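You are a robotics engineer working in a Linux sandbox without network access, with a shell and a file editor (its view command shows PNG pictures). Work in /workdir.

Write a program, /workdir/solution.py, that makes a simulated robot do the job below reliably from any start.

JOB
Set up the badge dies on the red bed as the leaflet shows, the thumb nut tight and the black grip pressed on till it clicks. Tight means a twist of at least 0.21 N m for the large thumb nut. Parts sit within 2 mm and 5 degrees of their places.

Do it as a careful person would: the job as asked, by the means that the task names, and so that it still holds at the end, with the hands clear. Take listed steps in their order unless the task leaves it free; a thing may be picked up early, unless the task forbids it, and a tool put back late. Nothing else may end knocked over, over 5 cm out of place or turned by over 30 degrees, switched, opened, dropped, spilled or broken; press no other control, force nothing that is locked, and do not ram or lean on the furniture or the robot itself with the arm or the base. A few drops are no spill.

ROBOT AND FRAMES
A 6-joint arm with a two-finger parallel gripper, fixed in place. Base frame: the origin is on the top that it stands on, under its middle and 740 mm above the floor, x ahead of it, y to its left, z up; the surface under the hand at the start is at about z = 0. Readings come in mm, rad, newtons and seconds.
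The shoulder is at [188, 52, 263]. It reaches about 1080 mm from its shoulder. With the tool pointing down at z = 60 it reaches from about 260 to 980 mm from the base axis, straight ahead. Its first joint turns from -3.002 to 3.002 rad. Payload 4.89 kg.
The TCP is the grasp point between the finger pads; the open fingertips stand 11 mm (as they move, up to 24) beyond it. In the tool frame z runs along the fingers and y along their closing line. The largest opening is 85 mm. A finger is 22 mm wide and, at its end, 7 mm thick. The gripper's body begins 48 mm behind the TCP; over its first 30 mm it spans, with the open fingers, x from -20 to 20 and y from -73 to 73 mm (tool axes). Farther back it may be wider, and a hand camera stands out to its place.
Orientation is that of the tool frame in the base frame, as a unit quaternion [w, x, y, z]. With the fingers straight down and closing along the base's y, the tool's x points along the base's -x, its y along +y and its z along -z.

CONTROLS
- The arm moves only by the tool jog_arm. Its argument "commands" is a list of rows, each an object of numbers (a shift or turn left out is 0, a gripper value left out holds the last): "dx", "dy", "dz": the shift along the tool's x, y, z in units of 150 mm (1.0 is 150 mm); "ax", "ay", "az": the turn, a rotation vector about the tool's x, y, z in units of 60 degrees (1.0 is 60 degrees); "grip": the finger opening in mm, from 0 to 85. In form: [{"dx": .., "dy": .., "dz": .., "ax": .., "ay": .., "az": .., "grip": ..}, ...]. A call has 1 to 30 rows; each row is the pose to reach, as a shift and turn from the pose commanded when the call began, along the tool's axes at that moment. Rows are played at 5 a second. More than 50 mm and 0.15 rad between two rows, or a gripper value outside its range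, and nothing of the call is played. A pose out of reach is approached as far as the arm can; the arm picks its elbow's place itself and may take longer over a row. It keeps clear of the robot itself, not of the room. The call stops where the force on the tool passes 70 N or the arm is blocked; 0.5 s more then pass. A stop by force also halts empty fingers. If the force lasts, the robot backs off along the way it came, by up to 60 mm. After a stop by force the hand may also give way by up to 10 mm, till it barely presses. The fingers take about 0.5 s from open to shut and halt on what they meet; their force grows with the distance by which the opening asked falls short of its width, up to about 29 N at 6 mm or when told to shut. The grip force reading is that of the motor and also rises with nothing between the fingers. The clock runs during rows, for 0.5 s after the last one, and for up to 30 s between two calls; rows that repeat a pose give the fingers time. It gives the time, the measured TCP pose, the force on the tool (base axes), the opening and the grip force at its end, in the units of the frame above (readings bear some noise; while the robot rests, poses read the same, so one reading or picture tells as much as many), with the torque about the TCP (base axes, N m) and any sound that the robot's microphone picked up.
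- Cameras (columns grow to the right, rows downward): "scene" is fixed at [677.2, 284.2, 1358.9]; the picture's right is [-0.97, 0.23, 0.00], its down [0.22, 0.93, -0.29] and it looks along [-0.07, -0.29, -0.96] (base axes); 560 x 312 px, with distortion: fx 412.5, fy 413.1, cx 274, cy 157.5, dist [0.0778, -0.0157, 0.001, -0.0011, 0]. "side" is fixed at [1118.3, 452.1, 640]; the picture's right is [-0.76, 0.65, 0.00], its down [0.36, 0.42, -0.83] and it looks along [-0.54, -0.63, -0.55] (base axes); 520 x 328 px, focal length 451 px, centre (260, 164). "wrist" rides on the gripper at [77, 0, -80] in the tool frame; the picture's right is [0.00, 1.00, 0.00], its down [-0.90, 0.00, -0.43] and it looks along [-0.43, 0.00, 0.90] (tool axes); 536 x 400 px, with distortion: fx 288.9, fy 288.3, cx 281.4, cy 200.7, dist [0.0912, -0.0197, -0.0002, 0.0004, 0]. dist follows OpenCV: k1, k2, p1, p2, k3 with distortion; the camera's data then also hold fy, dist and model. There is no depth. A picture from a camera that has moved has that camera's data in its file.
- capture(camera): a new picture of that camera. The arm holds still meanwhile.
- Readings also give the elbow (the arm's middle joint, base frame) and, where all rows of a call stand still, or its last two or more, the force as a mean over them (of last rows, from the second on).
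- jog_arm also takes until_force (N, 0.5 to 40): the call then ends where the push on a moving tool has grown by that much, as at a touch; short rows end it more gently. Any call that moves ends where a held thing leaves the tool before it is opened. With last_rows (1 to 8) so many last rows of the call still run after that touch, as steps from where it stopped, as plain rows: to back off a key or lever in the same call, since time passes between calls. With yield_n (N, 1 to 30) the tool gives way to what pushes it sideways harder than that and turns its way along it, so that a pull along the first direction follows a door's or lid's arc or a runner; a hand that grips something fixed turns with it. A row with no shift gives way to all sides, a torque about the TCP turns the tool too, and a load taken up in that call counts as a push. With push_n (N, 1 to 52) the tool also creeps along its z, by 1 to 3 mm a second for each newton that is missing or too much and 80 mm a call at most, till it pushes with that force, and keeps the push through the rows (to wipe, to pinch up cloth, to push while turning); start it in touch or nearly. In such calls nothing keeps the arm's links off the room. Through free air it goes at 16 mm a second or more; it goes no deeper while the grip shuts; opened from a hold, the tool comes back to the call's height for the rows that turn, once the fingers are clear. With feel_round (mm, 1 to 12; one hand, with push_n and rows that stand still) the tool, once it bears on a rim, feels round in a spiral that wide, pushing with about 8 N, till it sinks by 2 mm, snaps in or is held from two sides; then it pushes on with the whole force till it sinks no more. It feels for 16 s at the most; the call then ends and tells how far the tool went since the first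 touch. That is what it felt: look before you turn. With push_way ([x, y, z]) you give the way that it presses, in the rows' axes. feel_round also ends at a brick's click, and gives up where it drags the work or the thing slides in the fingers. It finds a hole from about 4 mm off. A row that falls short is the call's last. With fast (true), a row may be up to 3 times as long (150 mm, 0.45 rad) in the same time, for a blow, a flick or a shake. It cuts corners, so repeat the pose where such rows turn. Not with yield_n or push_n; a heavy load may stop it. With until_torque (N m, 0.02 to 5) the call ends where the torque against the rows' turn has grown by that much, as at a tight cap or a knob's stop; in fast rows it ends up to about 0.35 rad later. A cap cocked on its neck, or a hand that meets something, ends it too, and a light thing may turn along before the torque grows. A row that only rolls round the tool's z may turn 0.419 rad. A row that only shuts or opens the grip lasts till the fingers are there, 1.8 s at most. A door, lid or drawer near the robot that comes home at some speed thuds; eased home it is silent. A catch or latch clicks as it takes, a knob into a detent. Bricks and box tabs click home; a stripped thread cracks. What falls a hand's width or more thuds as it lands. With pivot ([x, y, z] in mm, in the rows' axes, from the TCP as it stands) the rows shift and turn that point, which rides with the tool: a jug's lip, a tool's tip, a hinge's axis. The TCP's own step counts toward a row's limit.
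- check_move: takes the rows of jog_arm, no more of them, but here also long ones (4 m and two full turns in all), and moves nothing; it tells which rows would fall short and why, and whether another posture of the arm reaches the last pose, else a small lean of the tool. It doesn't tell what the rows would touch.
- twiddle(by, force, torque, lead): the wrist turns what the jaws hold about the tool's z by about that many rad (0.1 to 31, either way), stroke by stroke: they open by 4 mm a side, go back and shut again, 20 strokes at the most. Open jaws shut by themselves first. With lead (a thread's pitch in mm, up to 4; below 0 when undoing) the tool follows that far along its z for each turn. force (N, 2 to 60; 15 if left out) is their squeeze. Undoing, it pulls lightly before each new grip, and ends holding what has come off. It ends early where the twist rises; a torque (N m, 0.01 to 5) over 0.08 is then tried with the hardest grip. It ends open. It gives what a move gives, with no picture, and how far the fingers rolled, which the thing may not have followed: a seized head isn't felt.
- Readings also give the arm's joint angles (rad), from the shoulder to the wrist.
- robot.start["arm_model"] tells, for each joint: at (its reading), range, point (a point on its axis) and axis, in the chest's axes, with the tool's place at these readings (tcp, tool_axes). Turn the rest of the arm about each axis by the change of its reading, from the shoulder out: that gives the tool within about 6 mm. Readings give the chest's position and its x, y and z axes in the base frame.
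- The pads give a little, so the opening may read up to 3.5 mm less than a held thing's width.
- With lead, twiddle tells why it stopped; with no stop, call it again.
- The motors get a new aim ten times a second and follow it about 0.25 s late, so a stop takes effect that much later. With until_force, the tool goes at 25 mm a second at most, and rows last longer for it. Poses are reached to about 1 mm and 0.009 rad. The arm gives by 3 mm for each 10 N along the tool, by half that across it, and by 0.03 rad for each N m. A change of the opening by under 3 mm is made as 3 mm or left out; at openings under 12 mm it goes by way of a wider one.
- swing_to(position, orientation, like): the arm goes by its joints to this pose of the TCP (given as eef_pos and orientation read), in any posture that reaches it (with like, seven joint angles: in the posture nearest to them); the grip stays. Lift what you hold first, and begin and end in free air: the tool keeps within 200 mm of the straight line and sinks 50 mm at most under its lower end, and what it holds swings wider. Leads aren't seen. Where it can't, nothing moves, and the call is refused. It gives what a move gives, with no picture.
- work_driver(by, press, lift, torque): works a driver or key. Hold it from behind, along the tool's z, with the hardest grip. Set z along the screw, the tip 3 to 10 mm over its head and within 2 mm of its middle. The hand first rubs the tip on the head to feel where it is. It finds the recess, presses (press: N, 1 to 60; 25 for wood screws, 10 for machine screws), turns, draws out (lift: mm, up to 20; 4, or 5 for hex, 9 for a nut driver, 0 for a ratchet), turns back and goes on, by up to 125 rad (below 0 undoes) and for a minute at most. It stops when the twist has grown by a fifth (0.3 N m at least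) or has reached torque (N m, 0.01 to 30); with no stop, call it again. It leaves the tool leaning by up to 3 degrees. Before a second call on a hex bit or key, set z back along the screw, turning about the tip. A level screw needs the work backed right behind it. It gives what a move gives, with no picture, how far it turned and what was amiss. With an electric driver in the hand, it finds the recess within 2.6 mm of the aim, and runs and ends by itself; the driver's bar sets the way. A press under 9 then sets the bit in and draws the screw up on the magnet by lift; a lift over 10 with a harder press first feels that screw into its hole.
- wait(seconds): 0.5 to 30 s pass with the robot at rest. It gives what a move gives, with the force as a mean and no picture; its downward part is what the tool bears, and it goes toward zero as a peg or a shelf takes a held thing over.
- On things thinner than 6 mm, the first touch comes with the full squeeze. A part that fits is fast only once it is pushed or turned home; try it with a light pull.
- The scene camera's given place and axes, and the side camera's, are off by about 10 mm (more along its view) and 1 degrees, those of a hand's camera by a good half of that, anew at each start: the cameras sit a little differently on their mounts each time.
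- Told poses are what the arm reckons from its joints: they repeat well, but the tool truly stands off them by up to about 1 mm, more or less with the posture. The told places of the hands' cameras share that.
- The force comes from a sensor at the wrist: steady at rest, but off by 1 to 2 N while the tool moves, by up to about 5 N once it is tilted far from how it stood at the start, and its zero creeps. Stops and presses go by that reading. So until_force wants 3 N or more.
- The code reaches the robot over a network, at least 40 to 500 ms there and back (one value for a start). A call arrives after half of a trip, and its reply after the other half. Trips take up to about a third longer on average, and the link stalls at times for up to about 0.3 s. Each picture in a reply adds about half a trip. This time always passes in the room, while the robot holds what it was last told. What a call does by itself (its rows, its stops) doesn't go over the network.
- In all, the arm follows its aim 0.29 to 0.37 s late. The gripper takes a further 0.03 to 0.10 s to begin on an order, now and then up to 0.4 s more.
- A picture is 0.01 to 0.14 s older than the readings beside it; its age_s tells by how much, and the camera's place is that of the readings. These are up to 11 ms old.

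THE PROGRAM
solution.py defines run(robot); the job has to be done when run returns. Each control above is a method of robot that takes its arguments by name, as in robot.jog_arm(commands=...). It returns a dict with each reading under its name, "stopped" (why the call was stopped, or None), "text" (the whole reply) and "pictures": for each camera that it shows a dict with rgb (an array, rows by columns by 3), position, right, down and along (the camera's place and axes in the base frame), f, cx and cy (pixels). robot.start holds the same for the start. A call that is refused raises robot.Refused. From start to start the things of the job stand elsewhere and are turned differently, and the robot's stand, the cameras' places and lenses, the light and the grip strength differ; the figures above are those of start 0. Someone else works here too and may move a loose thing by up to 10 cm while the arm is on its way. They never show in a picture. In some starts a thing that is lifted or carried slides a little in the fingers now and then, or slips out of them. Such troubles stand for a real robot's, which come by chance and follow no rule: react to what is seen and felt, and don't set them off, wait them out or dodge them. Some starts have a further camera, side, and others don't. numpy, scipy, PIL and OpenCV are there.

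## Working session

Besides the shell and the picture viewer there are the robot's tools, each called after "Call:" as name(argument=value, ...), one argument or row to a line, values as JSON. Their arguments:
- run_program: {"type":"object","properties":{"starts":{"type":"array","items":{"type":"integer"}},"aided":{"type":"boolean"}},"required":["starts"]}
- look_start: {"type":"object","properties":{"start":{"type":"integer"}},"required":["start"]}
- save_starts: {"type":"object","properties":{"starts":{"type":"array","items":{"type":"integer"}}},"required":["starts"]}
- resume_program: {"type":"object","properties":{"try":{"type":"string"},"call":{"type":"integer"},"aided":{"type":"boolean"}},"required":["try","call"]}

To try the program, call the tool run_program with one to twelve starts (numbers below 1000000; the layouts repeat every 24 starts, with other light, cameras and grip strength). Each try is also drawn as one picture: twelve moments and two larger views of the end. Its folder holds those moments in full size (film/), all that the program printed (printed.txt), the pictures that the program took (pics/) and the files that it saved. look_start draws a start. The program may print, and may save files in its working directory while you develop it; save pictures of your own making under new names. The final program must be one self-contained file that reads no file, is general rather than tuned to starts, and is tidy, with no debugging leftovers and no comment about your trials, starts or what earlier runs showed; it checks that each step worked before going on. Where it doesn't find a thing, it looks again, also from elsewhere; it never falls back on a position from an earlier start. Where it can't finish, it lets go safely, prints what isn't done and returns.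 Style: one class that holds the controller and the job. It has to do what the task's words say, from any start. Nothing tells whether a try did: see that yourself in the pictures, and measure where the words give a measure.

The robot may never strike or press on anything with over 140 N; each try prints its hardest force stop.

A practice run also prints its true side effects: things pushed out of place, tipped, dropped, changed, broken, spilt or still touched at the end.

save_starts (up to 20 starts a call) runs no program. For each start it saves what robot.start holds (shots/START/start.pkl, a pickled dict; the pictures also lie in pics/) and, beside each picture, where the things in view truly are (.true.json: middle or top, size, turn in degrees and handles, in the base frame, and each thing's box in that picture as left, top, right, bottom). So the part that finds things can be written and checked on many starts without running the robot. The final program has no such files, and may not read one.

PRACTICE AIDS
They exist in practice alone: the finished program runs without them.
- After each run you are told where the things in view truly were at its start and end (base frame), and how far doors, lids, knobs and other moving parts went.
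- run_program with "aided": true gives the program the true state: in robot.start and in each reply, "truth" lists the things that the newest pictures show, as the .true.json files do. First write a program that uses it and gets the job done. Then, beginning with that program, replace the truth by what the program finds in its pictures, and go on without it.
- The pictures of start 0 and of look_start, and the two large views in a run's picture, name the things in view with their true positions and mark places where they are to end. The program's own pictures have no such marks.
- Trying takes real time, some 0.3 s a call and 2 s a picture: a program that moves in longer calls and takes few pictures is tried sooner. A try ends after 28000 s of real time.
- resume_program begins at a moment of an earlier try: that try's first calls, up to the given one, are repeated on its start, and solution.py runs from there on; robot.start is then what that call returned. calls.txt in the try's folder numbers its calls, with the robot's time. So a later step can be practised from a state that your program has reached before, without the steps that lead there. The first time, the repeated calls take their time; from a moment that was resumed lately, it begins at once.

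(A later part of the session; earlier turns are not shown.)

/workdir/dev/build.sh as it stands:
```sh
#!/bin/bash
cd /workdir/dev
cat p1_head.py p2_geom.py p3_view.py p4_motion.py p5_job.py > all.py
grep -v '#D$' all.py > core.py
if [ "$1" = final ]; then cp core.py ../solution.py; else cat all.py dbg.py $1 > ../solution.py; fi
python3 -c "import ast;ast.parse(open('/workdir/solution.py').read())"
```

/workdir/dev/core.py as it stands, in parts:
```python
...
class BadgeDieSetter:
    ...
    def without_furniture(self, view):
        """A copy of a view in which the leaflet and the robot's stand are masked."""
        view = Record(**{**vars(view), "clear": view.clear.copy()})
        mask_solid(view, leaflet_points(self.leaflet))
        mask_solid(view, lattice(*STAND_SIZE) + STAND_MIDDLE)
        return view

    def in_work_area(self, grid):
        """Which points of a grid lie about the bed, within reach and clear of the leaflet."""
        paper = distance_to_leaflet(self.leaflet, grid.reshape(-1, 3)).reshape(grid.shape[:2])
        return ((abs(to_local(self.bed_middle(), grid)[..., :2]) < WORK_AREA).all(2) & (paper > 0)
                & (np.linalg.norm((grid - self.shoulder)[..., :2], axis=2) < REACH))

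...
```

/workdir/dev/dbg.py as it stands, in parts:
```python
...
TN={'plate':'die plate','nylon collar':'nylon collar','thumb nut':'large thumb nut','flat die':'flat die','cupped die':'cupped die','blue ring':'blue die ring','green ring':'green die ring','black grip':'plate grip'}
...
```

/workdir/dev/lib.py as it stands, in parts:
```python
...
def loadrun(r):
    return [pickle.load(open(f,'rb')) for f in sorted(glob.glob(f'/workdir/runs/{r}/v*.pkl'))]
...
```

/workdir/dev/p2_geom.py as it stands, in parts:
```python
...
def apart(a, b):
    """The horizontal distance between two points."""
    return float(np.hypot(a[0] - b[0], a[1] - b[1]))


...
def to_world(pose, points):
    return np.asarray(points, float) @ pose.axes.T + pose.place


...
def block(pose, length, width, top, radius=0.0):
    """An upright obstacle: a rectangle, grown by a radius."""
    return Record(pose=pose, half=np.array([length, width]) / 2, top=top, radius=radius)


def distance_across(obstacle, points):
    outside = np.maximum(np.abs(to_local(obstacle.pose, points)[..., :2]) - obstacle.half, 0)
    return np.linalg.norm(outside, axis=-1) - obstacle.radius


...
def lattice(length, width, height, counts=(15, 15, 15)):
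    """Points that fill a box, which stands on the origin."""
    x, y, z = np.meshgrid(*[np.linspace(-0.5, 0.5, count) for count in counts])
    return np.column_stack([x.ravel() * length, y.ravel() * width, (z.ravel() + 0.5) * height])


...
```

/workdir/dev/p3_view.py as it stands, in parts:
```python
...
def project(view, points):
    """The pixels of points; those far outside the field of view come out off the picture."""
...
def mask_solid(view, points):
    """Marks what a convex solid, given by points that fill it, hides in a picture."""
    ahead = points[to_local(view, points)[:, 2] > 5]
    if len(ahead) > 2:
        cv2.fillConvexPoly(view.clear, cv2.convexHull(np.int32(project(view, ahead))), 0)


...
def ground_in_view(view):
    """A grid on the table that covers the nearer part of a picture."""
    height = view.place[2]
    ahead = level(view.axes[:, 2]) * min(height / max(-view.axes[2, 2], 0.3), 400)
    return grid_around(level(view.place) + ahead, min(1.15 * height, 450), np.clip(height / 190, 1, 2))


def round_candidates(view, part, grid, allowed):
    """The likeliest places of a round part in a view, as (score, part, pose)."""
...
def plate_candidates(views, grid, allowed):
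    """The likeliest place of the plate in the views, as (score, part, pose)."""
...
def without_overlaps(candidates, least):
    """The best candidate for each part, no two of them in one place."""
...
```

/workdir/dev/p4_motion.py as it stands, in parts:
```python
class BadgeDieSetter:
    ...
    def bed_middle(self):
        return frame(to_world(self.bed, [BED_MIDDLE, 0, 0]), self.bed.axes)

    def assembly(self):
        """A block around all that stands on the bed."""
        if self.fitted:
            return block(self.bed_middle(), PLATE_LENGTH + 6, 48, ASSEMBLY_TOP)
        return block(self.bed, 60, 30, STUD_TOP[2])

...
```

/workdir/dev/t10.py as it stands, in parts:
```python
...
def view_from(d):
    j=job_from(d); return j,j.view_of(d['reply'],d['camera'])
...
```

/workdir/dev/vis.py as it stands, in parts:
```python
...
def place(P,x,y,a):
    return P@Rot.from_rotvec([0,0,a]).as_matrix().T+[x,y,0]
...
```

```bash
cd /workdir/dev && cat p5_job.py
```

```text
    # Finding the loose parts

    def without_furniture(self, view):
        """A copy of a view in which the leaflet and the robot's stand are masked."""
        view = Record(**{**vars(view), "clear": view.clear.copy()})
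        mask_solid(view, leaflet_points(self.leaflet))
        mask_solid(view, lattice(*STAND_SIZE) + STAND_MIDDLE)
        return view

    def in_work_area(self, grid):
        """Which points of a grid lie about the bed, within reach and clear of the leaflet."""
        paper = distance_to_leaflet(self.leaflet, grid.reshape(-1, 3)).reshape(grid.shape[:2])
        return ((abs(to_local(self.bed_middle(), grid)[..., :2]) < WORK_AREA).all(2) & (paper > 0)
                & (np.linalg.norm((grid - self.shoulder)[..., :2], axis=2) < REACH))

    def take_stock(self, views):
        """Notes where the views show loose parts that stand upright; returns those parts."""
        wanted = [part for part in PARTS if part.name not in {**self.fitted, **self.fallen}]
        bed, assembly = block(self.bed_middle(), BED_LENGTH, BED_WIDTH, BED_TOP), self.assembly()
        candidates = []
        for view in map(self.without_furniture, views):
            mask_solid(view, to_world(assembly.pose, lattice(*2 * assembly.half, assembly.top)))
            grid = ground_in_view(view)
            allowed = (distance_across(bed, grid) > 0) & self.in_work_area(grid)
            for part in wanted:
                candidates += (plate_candidates([view], grid, allowed) if part is PLATE
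                               else round_candidates(view, part, grid, allowed))
        seen = [(score, part, pose) for score, part, pose in without_overlaps(candidates, 0.4)
                if distance_across(bed, body_of(part, pose)).min() > -3]
        self.loose.update({part.name: pose for _, part, pose in seen})
        log('   stock', [(p.name, round(s, 2)) for s, p, _ in seen])  #D
        return [part for _, part, _ in seen]

    def sweep(self, first):
        """Yields pictures from high up: of a first spot, then of ever more of the table."""
        near = [self.high_over(first, turn, 300) for turn in (0, 2)]
        return self.tour(near + [self.high_over(to_world(self.bed_middle(), [along, across, 0]), turn)
                                 for across, turn in ((0, 1.0), (170, -1.0), (-170, -1.0))
                                 for along in (0, -330, 330)])

    def search(self, part):
        """Looks for an upright part that isn't where it was; tells whether it was found."""
        last = self.loose.pop(part.name, self.bed)
        if any(part in self.take_stock([view]) for view in self.sweep(last.place)):
            return True
        self.fallen[part.name] = last
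        return False

    def find_fallen(self, part):
        """The pose of a part that may lie any way round, on the table or on the bed."""
        others, tried = self.known_parts(part), []
        for view in map(self.without_furniture, self.sweep(self.fallen[part.name].place)):
            grid = grid_around(view.target, 270, 3)
            allowed = self.in_work_area(grid)
            for place in tried[1:]:
                allowed &= np.linalg.norm(grid - level(place), axis=2) > 30
            score, middle = spot_fallen([view], [evidence_of(view, part, others)], part, grid, allowed)
            log('   fallen spot', round(score, 2), middle.place.round(), truth(part))  #D
            if score < 0.2:
                continue
            tried.append(middle.place)
            spot, height = level(middle.place, 20), 290 if part is PLATE else 190
            home = self.toward_base(spot) + len(tried)
            stations = [(spot, height, slant, self.all_yaws(home + turn))
                        for turn, slant in ((-2.1, 0.5), (0, 0.5), (2.1, 0.5), (1.0, 0.1))]
            views = [view] + list(map(self.without_furniture, self.tour(stations)))
            evidence = [evidence_of(view, part, others) for view in views]
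            grid = grid_around(level(spot), 180, 3)
            score, middle = spot_fallen(views, evidence, part, grid, np.linalg.norm(grid - level(spot), axis=2) < 45)
            if score > 0.15:
                score, pose = fit_fallen(views, evidence, part, middle)
                log('   fallen fit', round(score, 2), middle_of(part, pose).round(1), round(np.degrees(lean_of(pose))), truth(part))  #D
                if score > 0.3:
                    self.take_stock(views)
                    return fit_any_way_round(views, part, pose)
        raise RuntimeError(f"the {part.name} was not found")

    # Picking up and setting down

    def pose_cost(self, pose, gap, obstacles):
        """How little a pose low over the table is liked, for what the hand and arm come near."""
        clear = self.clearance(pose, gap, obstacles)
        room = min(self.room(shifted(pose, UP * rise), gap) for rise in (0, 70))
        return (max(0, 12 - clear) / 4 + 3 * max(0, 3 - clear) + max(0, 30 - room) / 10
                + 2 * max(0, 10 - room) + 3 * max(0, abs(self.posture(pose).roll) - 2.4))

    def grasp_at(self, part, pose, yaw, tilt):
        """The tool pose that has an upright part between the ends of the pads."""
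        tip = fingertip(part.width)
        pinch = level(pose.place, part.hang - tip + 5 * np.cos(tilt) + 11 * abs(np.sin(tilt)))
        return self.facing(pinch - (tip - 5) * tool_pose(UP, yaw, tilt).axes[:, 2], yaw, tilt)

    def plan_grasp(self, part, pose, liked, tilts=(0, -0.15, 0.15, -0.3, 0.3, -0.45, 0.45, -0.6, 0.6)):
        """The best grasp of an upright part, straight down if it can be: (cost, pose, opening)."""
        obstacles, options = self.obstacles(part), []
        yaws = (heading(pose) + np.array([0, np.pi]) if part is PLATE
                else liked + np.radians(np.arange(0, 360, 15)))
        for tilt in tilts:
            for yaw in yaws:
                grasp = self.grasp_at(part, pose, yaw, tilt)
                cost = 6 * (tilt != 0) + 10 * abs(tilt) + 0.4 * abs(wrapped(yaw - liked))
                options += [(cost + extra + self.pose_cost(grasp, part.width + spare, obstacles),
                             grasp, part.width + spare) for spare, extra in ((15, 0), (8, 1))]
            if min(option[0] for option in options) < 6:
                break
        return min(options, key=lambda option: option[0])

    def look_from_above(self, part, place, yaw, attempt=0):
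        """A picture of a part from above, from another side and more aslant at each attempt."""
        height, slant = (215, 0.38) if part is PLATE else (165, 0.05 + 0.15 * (part is GRIP))
        return self.look_at(place, place[2] + height, max(slant, 0.3 * (attempt > 0)),
                            self.all_yaws(yaw + 0.7 * (-1) ** attempt * attempt))

    def hover_over(self, part):
        """Brings the open hand over a loose part: its pose and grasp, or None if it isn't upright."""
        for attempt in range(5):
            if part.name not in self.loose and not self.search(part):
                return None
            rough = self.loose[part.name]
            _, grasp, _ = self.plan_grasp(part, rough, self.work_yaw)
            above = self.look_from_above(part, rough.place, grasp.yaw, attempt)
            if part not in self.take_stock([above]):
                if not self.search(part):
                    return None
                continue
            pose = self.loose[part.name]
            if apart(pose.place, rough.place) > 30:
                continue
            cost, grasp, opening = self.plan_grasp(part, pose, grasp.yaw)
            log('   grasp', round(cost, 1), 'tilt', grasp.tilt, 'opening', opening)  #D
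            if cost > 20 and self.make_room(part, pose):
                continue
            if cost > 60:
                raise RuntimeError(f"the {part.name} cannot be reached safely")
            self.travel(shifted(grasp, UP * HOVER), grip=opening)
            close = self.look()
            if part is not PLATE:
                pose = frame(pose.place, turned(grasp.yaw))
            _, share = fit_part([close], part, best_shift(close, part, pose, level_shifts(3))[1], SLIDE)
            pose, both = fit_part([above, close], part, pose, SLIDE_AND_RISE)
            log('   hover share', round(share, 2), round(both, 2), pose.place.round(1), truth(part))  #D
            _, inverted = fit_part([above, close], part, turned_over(part, frame(level(pose.place), pose.axes)), SLIDE)
            if not part.reversible and inverted > both - 0.1:
                log('   INVERTED', round(inverted, 2))  #D
                break
            if min(share, both) > 0.5:
                self.loose[part.name] = frame(level(pose.place), pose.axes)
                yaw = grasp.yaw + wrapped(2 * (heading(pose) - grasp.yaw)) / 2
                return pose, self.grasp_at(part, pose, yaw, grasp.tilt)
        self.fallen[part.name] = self.loose.pop(part.name, self.bed)
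        return None

    def make_room(self, part, pose):
        """Moves aside the loose part that crowds another most; tells whether there was one."""
        body = body_of(part, pose)
        gaps = [(distance_across(footprint(other, place), body).min(), other)
                for other, place in self.known_parts(part)
                if other.name in self.loose and other.name not in self.moved_aside]
        gap, other = min(gaps, key=lambda option: option[0], default=(np.inf, None))
        if gap > 25:
            return False
        log('   MAKE ROOM', other.name, round(gap))  #D
        self.moved_aside |= {part.name, other.name}
        if self.pick_up(other):
            self.set_down()
        return True

    def close_on(self, grasp, yielding=False):
        """Lowers the open hand from above a grasp and shuts it; False if it met something first."""
        self.move(level_with(grasp, self.pose))
        if self.move(grasp, step=8, until_force=12):
            log('   MET', (self.tool.place - grasp.place).round(1), self.reply['contact_force'])  #D
            self.move(shifted(self.pose, UP * HOVER))
            return False
        self.settle(grasp)
        if yielding:
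            self.note(self.robot.jog_arm(commands=[{"grip": 0.0}] * 8, yield_n=8))
            self.adopt_measured_pose()
        else:
            self.set_grip(0)
        return True

    def pick_up(self, part):
        """Takes an upright part and notes how it sits in the fingers; tells whether that worked."""
        found = self.hover_over(part)
        opening = self.gap
        if found is None or not self.close_on(found[1]):
            return False
        pose, view = found[0], self.look()
        centred = pose.place - to_local(self.tool, pose.place)[1] * self.tool.axes[:, 1]
        pose, share = fit_part([view], part, frame(centred, pose.axes), SLIDE)
        log('   gripped', self.gap, round(share, 2), to_local(self.tool, pose.place).round(2))  #D
        if abs(self.gap - part.width) < 2.5 and share > 0.4:
            self.held = Record(part=part, seat=relative(self.tool, frame(level(pose.place), pose.axes)),
                               seen=relative(self.tool, pose), share=share)
            del self.loose[part.name]
            return True
        if self.gap > 5:
            self.fallen[part.name] = self.loose.pop(part.name)
        self.set_grip(opening)
        self.move(shifted(self.pose, UP * HOVER))
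        return False

    def pose_for(self, place, yaw):
        """The tool pose that stands the held part on a place, as upright as the hand allows."""
        axes = turned(yaw) @ self.held.seat.axes.T
        pose = tool_pose(np.zeros(3), np.arctan2(axes[0, 1], -axes[1, 1]),
                         np.clip(np.arctan2(-axes[2, 0], -axes[2, 2]), *TILT_LIMITS))
        foot = absolute(pose, self.held.seat)
        lowest = body_of(self.held.part, foot)[:, 2].min()
        return self.facing(place - level(foot.place, lowest), pose.yaw, pose.tilt)

    def let_go(self, height):
        """Opens the fingers and lifts them clear of a height."""
        self.set_grip(min(self.gap + 14, 85))
        self.held = None
        rise = height + self.depth_under(self.pose, self.gap) - self.pose.place[2]
        self.move(shifted(self.pose, UP * max(rise, 5)), step=15)

    def free_spots(self, part):
        """Yields clear places on the table, the handiest first."""
        grid = grid_around(self.bed_middle().place, 450, 15)
        bare = cv2.blur(seen_from_above(self.overview, "wood", grid)[0], (7, 7)).ravel()
        spots = grid.reshape(-1, 3)
        line = np.linspace(-90, 90, 7) if part is PLATE else [0]
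        shape = [spots + along * self.bed.axes[:, 0] for along in line]
        clear = np.min([distance_across(obstacle, points) for points in shape
                        for obstacle in self.obstacles(part)], axis=0) - part.radius
        paper = np.min([distance_to_leaflet(self.leaflet, points) for points in shape], axis=0)
        reach = np.linalg.norm((spots - self.shoulder)[:, :2], axis=1)
        cost = (np.linalg.norm(spots - level(self.target(part).place), axis=1)
                + np.linalg.norm(spots - level(self.pose.place), axis=1)
                + 20 * np.maximum(0, 50 - clear) + 10 * np.maximum(0, 110 - paper)
                + 10 * np.maximum(0, abs(reach - 600) - 200) + 2000 * np.maximum(0, 0.8 - bare))
        for _ in range(12):
            spot = spots[cost.argmin()]
            yield spot
            cost[np.linalg.norm(spots - spot, axis=1) < 40] = np.inf

    def set_down(self):
        """Stands the held part on a free spot, from which it can be taken straight down."""
        part, options = self.held.part, []
        obstacles = self.obstacles(part)
        for spot in self.free_spots(part):
            again, _, _ = self.plan_grasp(part, frame(spot, self.bed.axes), self.work_yaw, [0])
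            for yaw in self.work_yaw + np.radians(np.arange(0, 360, 180 if part is PLATE else 30)):
                pose = self.pose_for(spot, yaw)
                options.append((again + self.pose_cost(pose, self.gap + 14, obstacles)
                                + 0.3 * abs(pose.yaw - self.pose.yaw), pose, frame(spot, turned(yaw))))
            if min(option[0] for option in options) < 2:
                break
        cost, pose, stand = min(options, key=lambda option: option[0])
        self.travel(shifted(pose, UP * CARRY_HEIGHT))
        self.move(shifted(pose, -UP * 12), step=4, until_force=6)
        log('   set down', round(cost, 1), stand.place.round(), round(pose.tilt, 2), round(self.tool.place[2] - pose.place[2], 1))  #D
        if self.held.seen is None:
            self.fallen[part.name] = stand
        else:
            self.loose[part.name] = stand
        self.let_go(CARRY_HEIGHT + 20)

    def plan_rescue(self, part, pose):
        """The best grasp of a leaning part, across its lean: (cost, pose, opening, part's pose)."""
        obstacles, options = self.obstacles(part), []
        lean, middle = lean_of(pose), middle_of(part, pose)
        if part is PLATE:
            sides = [(heading(pose) + turn, 0.0, 0.0) for turn in (0, np.pi)]
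        elif 0.2 < lean < 2.85:
            azimuth = np.arctan2(pose.axes[1, 2], pose.axes[0, 2])
            sides = [(azimuth + turn + skew, lean if turn else -lean, 8 * abs(skew))
                     for turn in (0, np.pi) for skew in (0, -0.2, 0.2, -0.4, 0.4)]
        else:
            sides = [(yaw, 0.0 if lean < 1 else 3.0, 0.0) for yaw in self.all_yaws(self.work_yaw)]
        for yaw, needed, extra in sides:
            held = pose if part is PLATE else frame(np.zeros(3), turned(yaw) @ rotation([0, -needed, 0]))
            held = frame(held.place + middle - middle_of(part, held), held.axes)
            for tilt in np.arange(TILT_LIMITS[0], TILT_LIMITS[1] + 0.01, 0.125):
                left = abs(tilt + needed - np.clip(tilt + needed, *TILT_LIMITS))
                for depth, spare in ((9, 14), (6, 14), (6, 8), (3, 8)):
                    opening = 2 * part.radius + spare
                    tip = fingertip(2 * part.radius)
                    tool = tool_pose(middle, yaw, tilt)
                    place = middle - (tip - depth) * tool.axes[:, 2]
                    lift = max(0, 2 - (middle[2] - depth * np.cos(tilt) - 11 * abs(np.sin(tilt))))
                    grasp = self.facing(place + UP * lift, yaw, tilt)
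                    cost = (extra + abs(tilt) + 20 * max(0, left - 0.15) + (9 - depth) / 2 + (14 - spare) / 6
                            + lift / 2 + self.pose_cost(grasp, opening, obstacles))
                    options.append((cost - 20 * max(0, abs(needed) - 1.65), grasp, opening, held))
        return min(options, key=lambda option: option[0])

    def rescue(self, part):
        """Finds a fallen part, and turns it toward upright on a free spot if it doesn't stand."""
        self.set_grip(85)
        pose = self.find_fallen(part)
        middle = middle_of(part, pose)
        self.fallen[part.name] = frame(level(middle), turned(heading(pose)))
        log('   found', middle.round(1), round(np.degrees(lean_of(pose))), truth(part))  #D
        if lean_of(pose) < (0.05 if part is PLATE else 0.2) and abs(pose.place[2]) < 4:
            self.loose[part.name] = self.fallen.pop(part.name)
            return
        cost, grasp, opening, held = self.plan_rescue(part, pose)
        log('   rescue', round(cost, 1), round(grasp.tilt, 2), opening, grasp.place.round())  #D
        if cost > 12 and self.make_room(part, pose):
            return
        if cost > 80:
            raise RuntimeError(f"the {part.name} fell where the fingers cannot take it")
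        top = max(body_of(part, pose)[:, 2].max(), CARRY_HEIGHT) + 8
        self.travel(level_with(grasp, frame(UP * (top + self.depth_under(grasp, opening)))), grip=opening)
        if not self.close_on(grasp, yielding=True):
            return
        log('   rescue grip', self.gap, (self.tool.place - grasp.place).round(1))  #D
        self.held = Record(part=part, seat=relative(grasp, held), seen=None)
        if self.gap < 6 or self.move(shifted(self.pose, UP * 25), step=5, until_force=20):
            log('   empty or stuck', self.gap, self.reply['contact_force'])  #D
            self.let_go(top)
        else:
            self.set_down()

    # Fitting

    def target(self, part):
        """Where a part's foot is to sit."""
        if part in (PLATE, COLLAR, NUT):
            place = to_world(self.bed, [part.station - NUT.station, 0, 0])
        else:
            place = to_world(self.fitted[PLATE.name], [part.station, 0, 0])
        return frame(level(place, part.seat), self.bed.axes if part is PLATE else turned(self.work_yaw))

    def carry_near(self, part):
        """Carries the plate to over its place, and a small part to beside its station."""
        target = self.target(part)
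        home = self.pose_for(target.place, heading(target))
        if part is PLATE:
            self.travel(shifted(home, UP * (part.entry + 11 - part.seat)))
            return
        start, end = to_local(self.bed, self.pose.place), to_local(self.bed, home.place)
        side = np.copysign(part.radius + 58, start[1])
        corner = to_world(self.bed, [np.clip(start[0], -160, 185), side, 0])
        gate = to_world(self.bed, [end[0], side, home.place[2] + part.entry + 11 - part.seat])
        self.travel(tool_pose(gate, home.yaw, home.tilt), liked=[corner] if abs(start[1]) < abs(side) else [])

    def check_hold(self):
        """Follows a slide of the held part down the fingers; False if it has moved otherwise."""
        held, view = self.held, self.look()
        before = absolute(self.tool, held.seen)
        _, slid = best_shift(view, held.part, before, np.arange(-14, 4, 0.25)[:, None] * UP)
        slid, _ = fit_part([view], held.part, slid, (0, 1, 3, 0, 0, 0))
        _, share = fit_part([view], held.part, slid, (0.2, 0.2, 0.2, 0, 0, 0))
        drop = before.place[2] - slid.place[2]
        log('   hold', self.gap, round(drop, 1), round(share, 2), round(held.share, 2), truth(held.part), true_offset(held.part, absolute(self.tool, held.seat)))  #D
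        if abs(drop) > 1.2:
            held.seat.place += drop * -UP @ self.tool.axes
            held.seen.place += drop * -UP @ self.tool.axes
        return share > 0.55 * min(held.share, 1)

    def above_seat(self, part):
        """How far the held part's foot is over its seat."""
        return to_world(self.tool, self.held.seat.place)[2] - part.seat

    def lower(self, part):
        """Lowers the held part onto its place; tells whether it got there."""
        self.carry_near(part)
        if not self.check_hold():
            return False
        target = self.target(part)
        home = self.pose_for(target.place, heading(target))
        over = shifted(home, UP * (part.entry + 7 - part.seat))
        self.move(over, step=16)
        self.settle(over)
        self.clicked = False
        self.move(shifted(home, -UP * 5), step=4, until_force=8)
        log('   touch', round(self.above_seat(part), 1), self.reply['contact_force'], (self.tool.place - home.place).round(1))  #D
        if part is NUT:
            return abs(self.above_seat(part) - (part.entry - part.seat)) < 4
        if self.above_seat(part) > 2.5:
            self.push(10, feel_round=4)
        return abs(self.above_seat(part)) <= 2.5

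    def tighten(self):
        """Runs the nut down the stud; tells whether the twist rose to the torque."""
        for _ in range(4):
            reply = self.note(self.robot.twiddle(by=31, force=15, torque=NUT_TORQUE, lead=NUT_PITCH))
            self.adopt_measured_pose()
            log('   twiddle', reply['stopped'], round(self.above_seat(NUT), 1))  #D
            if reply["stopped"]:
                return "twist" in reply["stopped"]
        return False

    def take_off_nut(self, grasp):
        """Undoes a nut that hasn't gone down right, and puts it aside."""
        self.travel(shifted(grasp, UP * HOVER), grip=NUT.width + 15)
        if self.close_on(grasp):
            for _ in range(3):
                reply = self.note(self.robot.twiddle(by=-31, force=15, torque=2 * NUT_TORQUE, lead=-NUT_PITCH))
                self.adopt_measured_pose()
                log('   undo', reply['stopped'], self.gap, self.tool.place)  #D
                if self.gap < NUT.width + 2.5:
                    self.held = Record(part=NUT, seen=None, seat=relative(self.tool, frame(self.tool.place - UP * NUT.hang)))
                    self.set_down()
                    return
        raise RuntimeError("the thumb nut is stuck on the stud, but not tight")

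    def press_home(self):
        """Presses the grip till it clicks: as it is held, then harder with the shut fingers on it."""
        for force in (20, 32):
            if not self.clicked:
                self.push(force)
        self.let_go(ASSEMBLY_TOP + 8)
        if not self.clicked:
            self.set_grip(0)
            top = self.target(GRIP).place + UP * (GRIP.height + fingertip(0))
            self.settle(level_with(tool_pose(top, self.pose.yaw), self.pose))
            self.move(tool_pose(top - 4 * UP, self.pose.yaw), step=3, until_force=8)
            for force in (42, 52):
                if not self.clicked:
                    self.push(force)
            self.move(shifted(self.pose, UP * 15))
        return self.clicked

    def inspect(self, part):
        """Measures a part on the bed, from more places if need be; its pose if it is in its place."""
        target = self.target(part)
        self.travel(self.facing(level(target.place, ASSEMBLY_TOP + 26), self.work_yaw), grip=85)
        views = [self.look()]
        for attempt in range(3):
            views.append(self.look_from_above(part, target.place, self.work_yaw, attempt))
            pose, share = fit_part(views, part, target, SLIDE_AND_RISE if part is GRIP else ANY_WAY)
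            miss = relative(target, pose)
            log('   inspect', part.name, round(share, 2), miss.place.round(2), np.degrees(rotation_vector(miss.axes)).round(1), truth(part))  #D
            if share > 0.42 and np.hypot(*miss.place[:2]) < 2 and abs(miss.place[2]) < 2.5 and lean_of(miss) < 0.07:
                return frame(level(pose.place, part.seat), turned(heading(pose)))
        return None

    def put_in_place(self, part):
        """Fits the held part; tells whether it is home and fast."""
        if abs(self.pose.tilt) > 0.05 or not self.lower(part):
            self.set_down()
            return False
        fast = self.press_home() if part is GRIP else part is not NUT or self.tighten()
        grasp = self.pose
        if self.held:
            self.let_go(ASSEMBLY_TOP + 15)
        pose = self.inspect(part)
        if fast and pose is not None:
            self.fitted[part.name] = pose
            return True
        if part is NUT and (fast or pose is not None):
            self.take_off_nut(grasp)
        elif part is GRIP and fast:
            raise RuntimeError("the black grip has clicked, but isn't seen in its place")
        else:
            self.fallen[part.name] = self.target(part)
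        return False

    def recover(self):
        """Gets the hand clear after a move was cut short, and notes a part that has slipped out."""
        if self.held and self.gap < 6:
            self.fallen[self.held.part.name] = frame(level(self.tool.place))
            self.held = None
        self.move(shifted(self.pose, UP * 30))
        if self.held:
            self.set_down()

    def fit(self, part):
        log(part.name)  #D
        troubled, self.moved_aside = False, set()
        for _ in range(14):
            try:
                if troubled:
                    troubled = False
                    self.recover()
                if part.name in self.fallen:
                    self.rescue(part)
                elif self.pick_up(part) and self.put_in_place(part):
                    return
            except InterruptedError as stop:
                log('   INTERRUPTED', stop)  #D
                troubled = True
        raise RuntimeError(f"the {part.name} could not be fitted")

    def give_up(self, reason):
        """Stands a held part down, takes the hand clear and tells what is left undone."""
        for step in (self.recover, lambda: self.set_grip(85)):
            try:
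                step()
            except (InterruptedError, self.robot.Refused):
                continue
        left = [part.name for part in PARTS if part.name not in self.fitted]
        print(f"Stopped: {reason}. Not done: {', '.join(left)}.")

    def run(self):
        try:
            self.get_bearings()
            for part in PARTS:
                self.fit(part)
                if part is NUT:
                    self.fitted[PLATE.name] = self.inspect(PLATE) or self.fitted[PLATE.name]
            self.travel(shifted(self.pose, UP * 40))
            log('DONE')  #D
        except (RuntimeError, InterruptedError, self.robot.Refused) as reason:
            log('FAILED', reason)  #D
            self.give_up(reason)


def run(robot):
    BadgeDieSetter(robot).run()
```

```bash
cd /workdir/dev && cat dbg.py drop.py brief.sh show.sh ed.py lib.py t10.py t8.py t12.py t19.py; ls /workdir /workdir/runs 2>/dev/null | head -150
```

```text
import pickle, time as _time, builtins
_log=open('log.txt','w')
TN={'plate':'die plate','nylon collar':'nylon collar','thumb nut':'large thumb nut','flat die':'flat die','cupped die':'cupped die','blue ring':'blue die ring','green ring':'green die ring','black grip':'plate grip'}
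def log(*a): builtins.print(*a,file=_log,flush=True)
np.set_printoptions(suppress=True,legacy='1.25') if int(np.__version__[0])>=2 else np.set_printoptions(suppress=True)
SPY=None
def truth(part):
    t=SPY.truth.get(TN[part.name])
    return '' if not t else 'T'+str([int(c) for c in t['centre']])+f" y{t['yaw']:.0f} t{t['tilt']}"
def true_offset(part,pose):
    t=SPY.truth.get(TN[part.name])
    return '' if not t else 'off'+str((to_local(pose,t['centre'])-UP*part.height/2).round(1))
class Spy:
    def __init__(s, robot, save=True):
        s.r=robot; s.start=robot.start; s.Refused=robot.Refused; s.n=0; s.calls=0; s.truth={}; s.job=None; s.save=save; s.tag=''
        s.take(robot.start)
    def take(s,o):
        for t in o.get('truth') or []: s.truth[t['name']]=t
    def __getattr__(s,k):
        f=getattr(s.r,k)
        def g(**kw):
            o=f(**kw); s.calls+=1
            if k=='capture':
                s.take(o); s.n+=1
                if s.save:
                    import inspect
                    st=inspect.stack()[1:9]; chain=[f.function for f in st]
                    part=next((f.frame.f_locals['part'].name for f in st if 'part' in f.frame.f_locals),'')
                    j=s.job; state={a:b for a,b in vars(j).items() if a not in('robot','overview','reply')}
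                    pickle.dump(dict(reply=o,camera=kw['camera'],chain=chain,tag=part,call=s.calls,**state),open(f'v{s.calls:03d}.pkl','wb'))
            elif k!='check_move':
                heard=[l for l in o['text'].split('\n') if l.startswith('heard')]
                if heard or (o.get('stopped') and 'until_force' not in kw and k!='twiddle') or 'left the' in (o.get('stopped') or ''): log(f'   [{s.calls}] {k}',heard,(o.get('stopped') or '').split(';')[0],o['eef_pos'],o['finger_gap'])
            return o
        return g
JOB=BadgeDieSetter
def run(robot):
    global SPY
    SPY=Spy(robot); j=JOB(SPY); SPY.job=j
    try: j.run()
    except RuntimeError as e: log('FAILED',e); print('FAILED',e)
    finally: log('calls',SPY.calls,'pictures',SPY.n,'cpu',round(_time.process_time()),'time',j.reply['time'])
class Dropper(BadgeDieSetter):
    def put_in_place(s, part):
        if not hasattr(s,'rng'): s.rng=np.random.default_rng(int(abs(s.bed.place[0]*100))); s.dropped=set()
        if part is PLATE or part.name in s.dropped or abs(s.pose.tilt)>0.05: return super().put_in_place(part)
        s.dropped.add(part.name); t=s.target(part)
        home=s.pose_for(t.place,heading(t)); side=np.sign(to_local(s.bed,s.pose.place)[1])
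        off=s.rng.uniform(5,60)
        s.carry_near(part); s.move(shifted(home,UP*(part.entry+7-part.seat)+side*off*s.bed.axes[:,1]),step=16)
        log('   DROP',round(off))
        s.set_grip(s.gap+14); s.fallen[part.name]=frame(level(s.tool.place)); s.held=None
        raise InterruptedError('dropped')
JOB=Dropper
#!/bin/bash
./show.sh $1 '^   (stock|grasp 0|gripped|twiddle None|hover share (1|0.[6-9])|inspect [a-z ]* (1|0.[6-9])|touch (-|)[01]\.|hold [0-9.]+ (-|)[01]\.[0-9] (1|0.[6-9])|INTERRUPTED (dropped|stopped in row [0-9]+: the held)|touch [67]\.|.*heard: snap|push [23]|twiddle tight|fallen spot 0\.[01])'"$2"
#!/bin/bash
# show.sh run-prefix : compact logs
for d in /workdir/runs/$1*; do echo "== $d"; grep -v -E "$2" $d/log.txt | cut -c1-190 | sed 's/the commanded pose is now the measured one//; s/the twist at the wrist rose to the torque asked for/tight/'; done
def sub(f,a,b):
    s=open(f).read(); assert s.count(a)==1,(f,a,s.count(a)); open(f,'w').write(s.replace(a,b))
def cut(f,a,b,new):
    s=open(f).read(); assert s.count(a)==1,(f,a,s.count(a)); i=s.index(a); j=s.index(b,i); open(f,'w').write(s[:i]+new+s[j:])
import pickle,glob,sys,subprocess
import numpy as np, cv2
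RUNS=['011_start13']+[f'012_start{n}' for n in (25,29,30,31,33,41,43)]
def loadrun(r):
    return [pickle.load(open(f,'rb')) for f in sorted(glob.glob(f'/workdir/runs/{r}/v*.pkl'))]
def rgb(d): return d['reply']['pictures'][d['camera']]['rgb']
def montage(ims,cols,name,scale=1):
    h=max(i.shape[0] for i in ims); w=max(i.shape[1] for i in ims)
    rows=-(-len(ims)//cols); M=np.zeros((rows*h,cols*w,3),np.uint8)
    for k,i in enumerate(ims):
        if i.ndim==2: i=np.dstack([i]*3)
        M[k//cols*h:k//cols*h+i.shape[0],k%cols*w:k%cols*w+i.shape[1]]=np.clip(i,0,255)
    if scale!=1: M=cv2.resize(M,None,fx=scale,fy=scale,interpolation=cv2.INTER_CUBIC if scale>1 else cv2.INTER_AREA)
    cv2.imwrite(name,M[:,:,::-1])
def views(r, C):
    D=loadrun(r); mount=D[-1]['mount']; out=[]
    for d in D:
        if d['camera']=='wrist':
            v=C.make_view(d['reply']['pictures']['wrist'],mount); v.tool=d['tool']; C.mask_hand(v,d['tool'],d['gap'])
        else: v=C.make_view(d['reply']['pictures'][d['camera']])
        v.d=d; v.truth={t['name']:t for t in d['reply'].get('truth') or []}; out.append(v)
    return out
TN={'plate':'die plate','nylon collar':'nylon collar','thumb nut':'large thumb nut','flat die':'flat die','cupped die':'cupped die','blue ring':'blue die ring','green ring':'green die ring','black grip':'plate grip'}
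from lib import *
import core as C
np.set_printoptions(precision=2,suppress=True,linewidth=170)
class R: pass
def job_from(d,D=None):
    j=C.BadgeDieSetter.__new__(C.BadgeDieSetter); j.__dict__.update({k:v for k,v in d.items() if k not in('camera','chain','tag','call')}); 
    if j.held: j.held.part=[p for p in C.PARTS if p.name==j.held.part.name][0]
    return j
def view_from(d):
    j=job_from(d); return j,j.view_of(d['reply'],d['camera'])
if __name__=='__main__':
    D=loadrun('018_start13'); G=[d for d in D if d['tag']=='black grip']
    ims=[]
    for d in [G[0],G[1],G[2]]+G[-19:-16]:
        j,v=view_from(d); v=j.without_furniture(v); print(d['call'],d['chain'][:6],d['tool'].place, round(d['pose'].tilt,2))
        ims.append(v.rgb*(0.5+0.5*v.clear[...,None])*1.3)
    montage(ims,3,'a.png',0.85)
from lib import *
import core as C, time
np.set_printoptions(precision=2,suppress=True,linewidth=170)
res={p.name:[] for p in C.PARTS}; fal={p.name:[0] for p in C.PARTS}
for r in RUNS:
    V=views(r,C); bed=V[-1].d['bed']; leaf=V[-1].d['leaflet']; t0=time.time()
    for v in V:
        if v.d['camera']!='wrist': continue
        C.mask_solid(v,C.leaflet_points(leaf)); C.mask_solid(v,C.lattice(*C.STAND_SIZE)+C.STAND_MIDDLE)
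        grid=C.ground_in_view(v)
        loc=C.to_local(bed,grid); ok=(abs(loc[...,0]-12)<560)&(abs(loc[...,1])<380)&~((abs(loc[...,0]-12)<135)&(abs(loc[...,1])<42))
        cands=C.plate_candidates([v],grid,ok)
        for p in C.PARTS[1:]: cands+=C.round_candidates(v,p,grid,ok)
        got=C.without_overlaps(cands,0.2)
        for s,p,pose in got:
            t=v.truth.get(TN[p.name]); d=C.apart(t['centre'],pose.place) if t else 999
            dy=abs(np.degrees(C.wrapped(C.heading(pose)-np.radians(t['yaw'])))) if t and p is C.PLATE else 0
            if d<6 and dy<4: res[p.name].append((s,d))
            else:
                fal[p.name].append(s)
                if s>0.35: print(r,v.d['call'],v.d['tag'],p.name,'false %.2f'%s,round(d),round(dy),pose.place.round(),[n for n,t in v.truth.items() if C.apart(pose.place,t['centre'])<max(t['size'])/2+15])
        for p in C.PARTS:
            t=v.truth.get(TN[p.name])
            if t:
                px=C.project(v,np.array(t['centre'])); vis=cv2.erode(v.clear,np.ones((31,31)))[int(np.clip(px[1],0,399)),int(np.clip(px[0],0,535))]>0
                if vis and (v.d['tag'].endswith(TN[p.name]) or v.place[2]>300 and abs(t['centre']-grid.mean((0,1)))[:2].max()<380) and not any(q is p and s>0.4 for s,q,_ in got): print(r,v.d['call'],v.d['tag'],'MISSED',p.name,[round(s,2) for s,q,_ in cands if q is p],px.round())

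for n,a in res.items():
    a=np.array(a); print(n,len(a),'score',np.percentile(a[:,0],[0,5,20,50]),'err',np.percentile(a[:,1],[50,90,100]),'false',np.sort(fal[n])[-4:])
from t10 import *
from t5 import draw
import os
def kind(d):
    c=d['chain']
    if 'inspect' in c: return 'insp_above' if 'look_from_above' in c else 'insp_close'
    if 'check_hold' in c: return 'hold'
    if 'search' in c or 'find_fallen' in c: return None
    if 'hover_over' in c: return 'above' if 'look_from_above' in c else 'hover'
    if 'pick_up' in c: return 'gripped'
def collect(name,pattern='01[78]_*'):
    out=[]
    for r in sorted(os.path.basename(p) for p in glob.glob('/workdir/runs/'+pattern)):
        for d in loadrun(r):
            if d['tag']==name and kind(d):
                t={t['name']:t for t in d['reply'].get('truth') or []}.get(TN[name])
                if t and t['tilt']<3: j,v=view_from(d); v.kind=kind(d); v.t=t; v.run=r; v.j=j; v.call=d['call']; out.append(v)
    return out
if __name__=='__main__':
    V=collect('black grip'); P=C.GRIP
    models={'old':([],[(10.8,0),(10.0,21.6)]),'rim':([(10.0,21.6)],[]),'both':([(10.0,21.6)],[(10.8,0),(10.0,21.6)]),'rim22':([(9.8,22.5)],[]),'rim20':([(10.3,20)],[])}
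    for m,(rims,hull) in models.items():
        P.rims,P.hull=rims,hull; res={}; ims=[]
        for v in V:
            c=np.array(v.t['centre'],float)-[0,0,13]
            _,p=C.best_shift(v,P,C.frame(c),C.level_shifts(3)); p,sh=C.fit_part([v],P,p,C.SLIDE)
            res.setdefault(v.kind,[]).append([sh,*((p.place-c)@v.tool.axes)[:2]])
            if m=='both' and v.run[-2:] in('13','t6','18','20'): ims.append(draw(v,P,p,36,3))
        print(m)
        for k,a in res.items(): a=np.array(a); print('  ',k,len(a),'share',np.percentile(a[:,0],[0,20,50]),'err',a[:,1:].mean(0),a[:,1:].std(0))
        if ims: montage(ims[:28],7,'a.png')
from t12 import *
import all as A
A.log=print
import t10; t10.C=A; C=A
def groups(r):
    D=loadrun(r); G=[]
    for k,d in enumerate(D):
        if 'find_fallen' in d['chain']:
            if 'tour' in d['chain'] and k and 'find_fallen' in D[k-1]['chain'] and G and len(G[-1])<5: G[-1].append(d)
            else: G.append([d])
    return [g for g in G if len(g)==5]
def analyse(g):
    j,_=view_from(g[0]); part=[p for p in C.PARTS if p.name==g[0]['tag']][0]
    V=[j.without_furniture(view_from(d)[1]) for d in g]; t=None
    for d in g: t={t['name']:t for t in d['reply'].get('truth') or []}.get(TN[part.name],t)
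    if t is None: return
    ev=[C.evidence_of(v,part,j.known_parts(part)) for v in V]; spot=C.level(t['centre']); grid=C.grid_around(spot,180,3)
    s,m=C.spot_fallen(V,ev,part,grid,np.linalg.norm(grid-spot,axis=2)<45); s,p=C.fit_fallen(V,ev,part,m)
    print(g[0]['call'],part.name,'T',t['centre'],t['tilt'],'sil',round(s,2),C.middle_of(part,p),round(np.degrees(C.lean_of(p))),end='')
    q=C.fit_any_way_round(V,part,p); print('      ->',C.middle_of(part,q),round(np.degrees(C.lean_of(q))))
    return V,part,p,q
if __name__=='__main__':
    for r,n in (('019_start3',2),('019_start13',2),('019_start8',10)):
        for g in groups(r)[:n]: analyse(g)
    for name in ('thumb nut','flat die','cupped die'):
        P=[p for p in C.PARTS if p.name==name][0]; out=[]
        for v in collect(name):
            if v.kind=='above': a=v
            if v.kind=='hover' and a.t['centre']==v.t['centre']:
                p=C.frame(C.level(v.t['centre'])); out.append([C.fit_part([a,v],P,q,C.SLIDE)[1] for q in (p,C.turned_over(P,p))])
        out=np.array(out); print(name,out.min(0),out.max(0),(out[:,0]-out[:,1]).min())
    D={d['call']:d for d in loadrun('019_start8')}; V=[view_from(d)[1] for c,d in D.items() if 222<c<232]; p=C.frame([532.5,-280.8,0])
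    print(len(V),[C.fit_part(V[-2:],C.NUT,q,C.SLIDE)[1] for q in (p,C.turned_over(C.NUT,p))])
/workdir:
dev
pics
runs
shots
solution.py
start0

/workdir/runs:
002_start1
004_start0
005_start0
006_start0
007_start0
008_start0
009_start0
010_start1
010_start13
010_start5
010_start6
010_start7
010_start9
011_start13
012_start25
012_start29
012_start30
012_start31
012_start33
012_start41
012_start43
013_start0
014_start0
015_start1
015_start2
015_start3
015_start4
015_start5
015_start6
016_start3
017_start10
017_start12
017_start4
017_start6
017_start7
017_start9
018_start11
018_start13
018_start14
018_start15
018_start16
018_start17
018_start18
018_start19
018_start20
018_start21
018_start22
018_start8
019_start13
019_start3
019_start8
020_start0
020_start13
020_start3
020_start8
```

```bash
cd /workdir/dev && nproc && free -g | head -2; cat t5.py | head -30; cat > t22.py <<'E'
from t10 import *
import os,sys
from multiprocessing import Pool
cv2.setNumThreads(1)
def one(r):
    out=[]; D=loadrun(r); last=[d for d in D if d['bed'] is not None][-1]
    for d in D:
        c=d['chain']
        if d['camera']!='wrist' or not('survey' in c or 'search' in c or 'find_fallen' in c or ('hover_over' in c and 'look_from_above' in c)): continue
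        d={**d,'bed':last['bed'],'leaflet':last['leaflet'],'mount':last['mount']}
        j,v=view_from(d); T={t['name']:t for t in d['reply'].get('truth') or []}
        v=j.without_furniture(v); a=j.assembly(); C.mask_solid(v,C.to_world(a.pose,C.lattice(*2*a.half,a.top)))
        bed=C.block(j.bed_middle(),C.BED_LENGTH,C.BED_WIDTH,C.BED_TOP)
        grid=C.ground_in_view(v); ok=(C.distance_across(bed,grid)>0)&j.in_work_area(grid); cands=[]
        for p in C.PARTS:
            if p.name in j.fitted or p.name in j.fallen: continue
            cands+=C.plate_candidates([v],grid,ok) if p is C.PLATE else C.round_candidates(v,p,grid,ok)
        got=C.without_overlaps(cands,0.25)
        for s,p,pose in got:
            t=T.get(TN[p.name]); e=C.apart(t['centre'],pose.place) if t else 999
            out.append((r,d['call'],p.name,s,e,pose.place.round(),[n for n,t in T.items() if C.apart(pose.place,t['centre'])<max(t['size'])/2+15 and max(t['size'])<300],C.project(v,pose.place)))
        if 'hover_over' in c and 'search' not in c and not any(p.name==d['tag'] and s>0.4 for s,p,_ in got): out.append((r,d['call'],d['tag'],-1,0,None,None,None))
    return out
if __name__=='__main__':
    R=sorted(os.path.basename(p) for pat in sys.argv[1:] for p in glob.glob('/workdir/runs/'+pat))
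    res=sum(Pool(8).map(one,R),[]); pickle.dump(res,open('/tmp/t22.pkl','wb'))
    for p in C.PARTS:
        good=[x[3] for x in res if x[2]==p.name and x[4]<8 and x[3]>0]; print(p.name,len(good),np.percentile(good,[0,2,10,50]))
    for x in res:
        if x[3]<0: print('MISS',x[:3])
        elif x[4]>=8 and x[3]>0.36: print('FALSE',x[:3],round(x[3],2),round(x[4]),x[5],x[6])
E
./build.sh; time python3 t22.py '01[78]_*' '020_*'
```

```text
2
               total        used        free      shared  buff/cache   available
Mem:               3           0           3           0           0           3
from lib import *
import core as C, time
np.set_printoptions(precision=2,suppress=True,linewidth=170)
res={p.name:[] for p in C.PARTS}; ims=[]
rng=np.random.default_rng(0)
def draw(v,p,pose,w=60,s=2):
    px=C.project(v,C.to_world(pose,[0,0,p.height/2])); o=np.round(px).astype(int)-w
    im=cv2.getRectSubPix(v.rgb,(2*w+1,2*w+1),tuple(map(float,o+w))); im=cv2.resize(im,None,fx=s,fy=s,interpolation=cv2.INTER_CUBIC).clip(0,255).astype(np.uint8)
    pts,_=C.part_outline(v,p,pose)
    for q in C.project(v,C.to_world(pose,pts)):
        q=np.round((q-o+0.5)*s-0.5).astype(int)
        if 0<=q.min() and q.max()<im.shape[0]: cv2.circle(im,tuple(map(int,q)),s//3,(255,0,255),-1)
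    return im
if __name__=='__main__':
  for r in RUNS:
    V=views(r,C)
    for p in C.PARTS:
        n=TN[p.name]; a=[v for v in V if v.d['tag']=='above '+n][0]; h=[v for v in V if v.d['tag']=='hover '+n][0]
        t=a.truth[n]; moved=h.truth[n]['centre']!=t['centre']
        out=[]
        for v in (a,h):
            t=v.truth[n]; c=C.level(t['centre']); pose=C.frame(c+np.r_[rng.normal(0,0.8,2),0],C.turned(np.radians(t['yaw']+rng.normal(0,1))))
            f,q=C.fit_part([v],p,pose,[5,5,0,0,0,0.05*(p is C.PLATE)],(5,3,1.5)); e=(f.place-c)@v.tool.axes
            out+=[e[0],e[1],q]
            if r in RUNS[2:6] and p is not C.PLATE: ims.append(draw(v,p,f))
            if v is a: fa=f
        if moved: out+=[np.nan]*3
        else:
            g,q=C.fit_part([a,h],p,fa,[5,5,5,0,0,0.05*(p is C.PLATE)],(4,2,1.5)); out+=[*((f.place-fa.place)@v.tool.axes)[:2],g.place[2]]
        res[p.name].append(out)multiprocessing.pool.RemoteTraceback: 
"""
Traceback (most recent call last):
  File "/workdir/dev/t22.py", line 6, in one
    out=[]; D=loadrun(r); last=[d for d in D if d['bed'] is not None][-1]
                               ~~~~~~~~~~~~~~~~~~~~~~~~~~~~~~~~~~~~~~^^^^
IndexError: list index out of range
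"""

The above exception was the direct cause of the following exception:

Traceback (most recent call last):
  File "/workdir/dev/t22.py", line 26, in <module>
    res=sum(Pool(8).map(one,R),[]); pickle.dump(res,open('/tmp/t22.pkl','wb'))
            ~~~~~~~~~~~^^^^^^^
IndexError: list index out of range

real	2m59.628s
user	5m34.854s
sys	0m13.830s
```

```bash
cd /workdir/runs; for d in 01[789]* 020*; do echo $d $(ls $d/v*.pkl 2>/dev/null | wc -l) $(du -sm $d | cut -f1); done; df -h /workdir | tail -1
```

```text
017_start10 86 55
017_start12 70 45
017_start4 69 45
017_start6 62 40
017_start7 68 44
017_start9 65 42
018_start11 62 40
018_start13 231 145
018_start14 76 49
018_start15 68 44
018_start16 63 41
018_start17 62 40
018_start18 65 42
018_start19 62 40
018_start20 70 45
018_start21 62 40
018_start22 71 46
018_start8 1 2
019_start13 77 50
019_start3 77 50
019_start8 109 70
020_start0 106 68
020_start13 114 73
020_start3 303 190
020_start8 42 28
/dev/vda        252G  3.4G   78G   5% /
```

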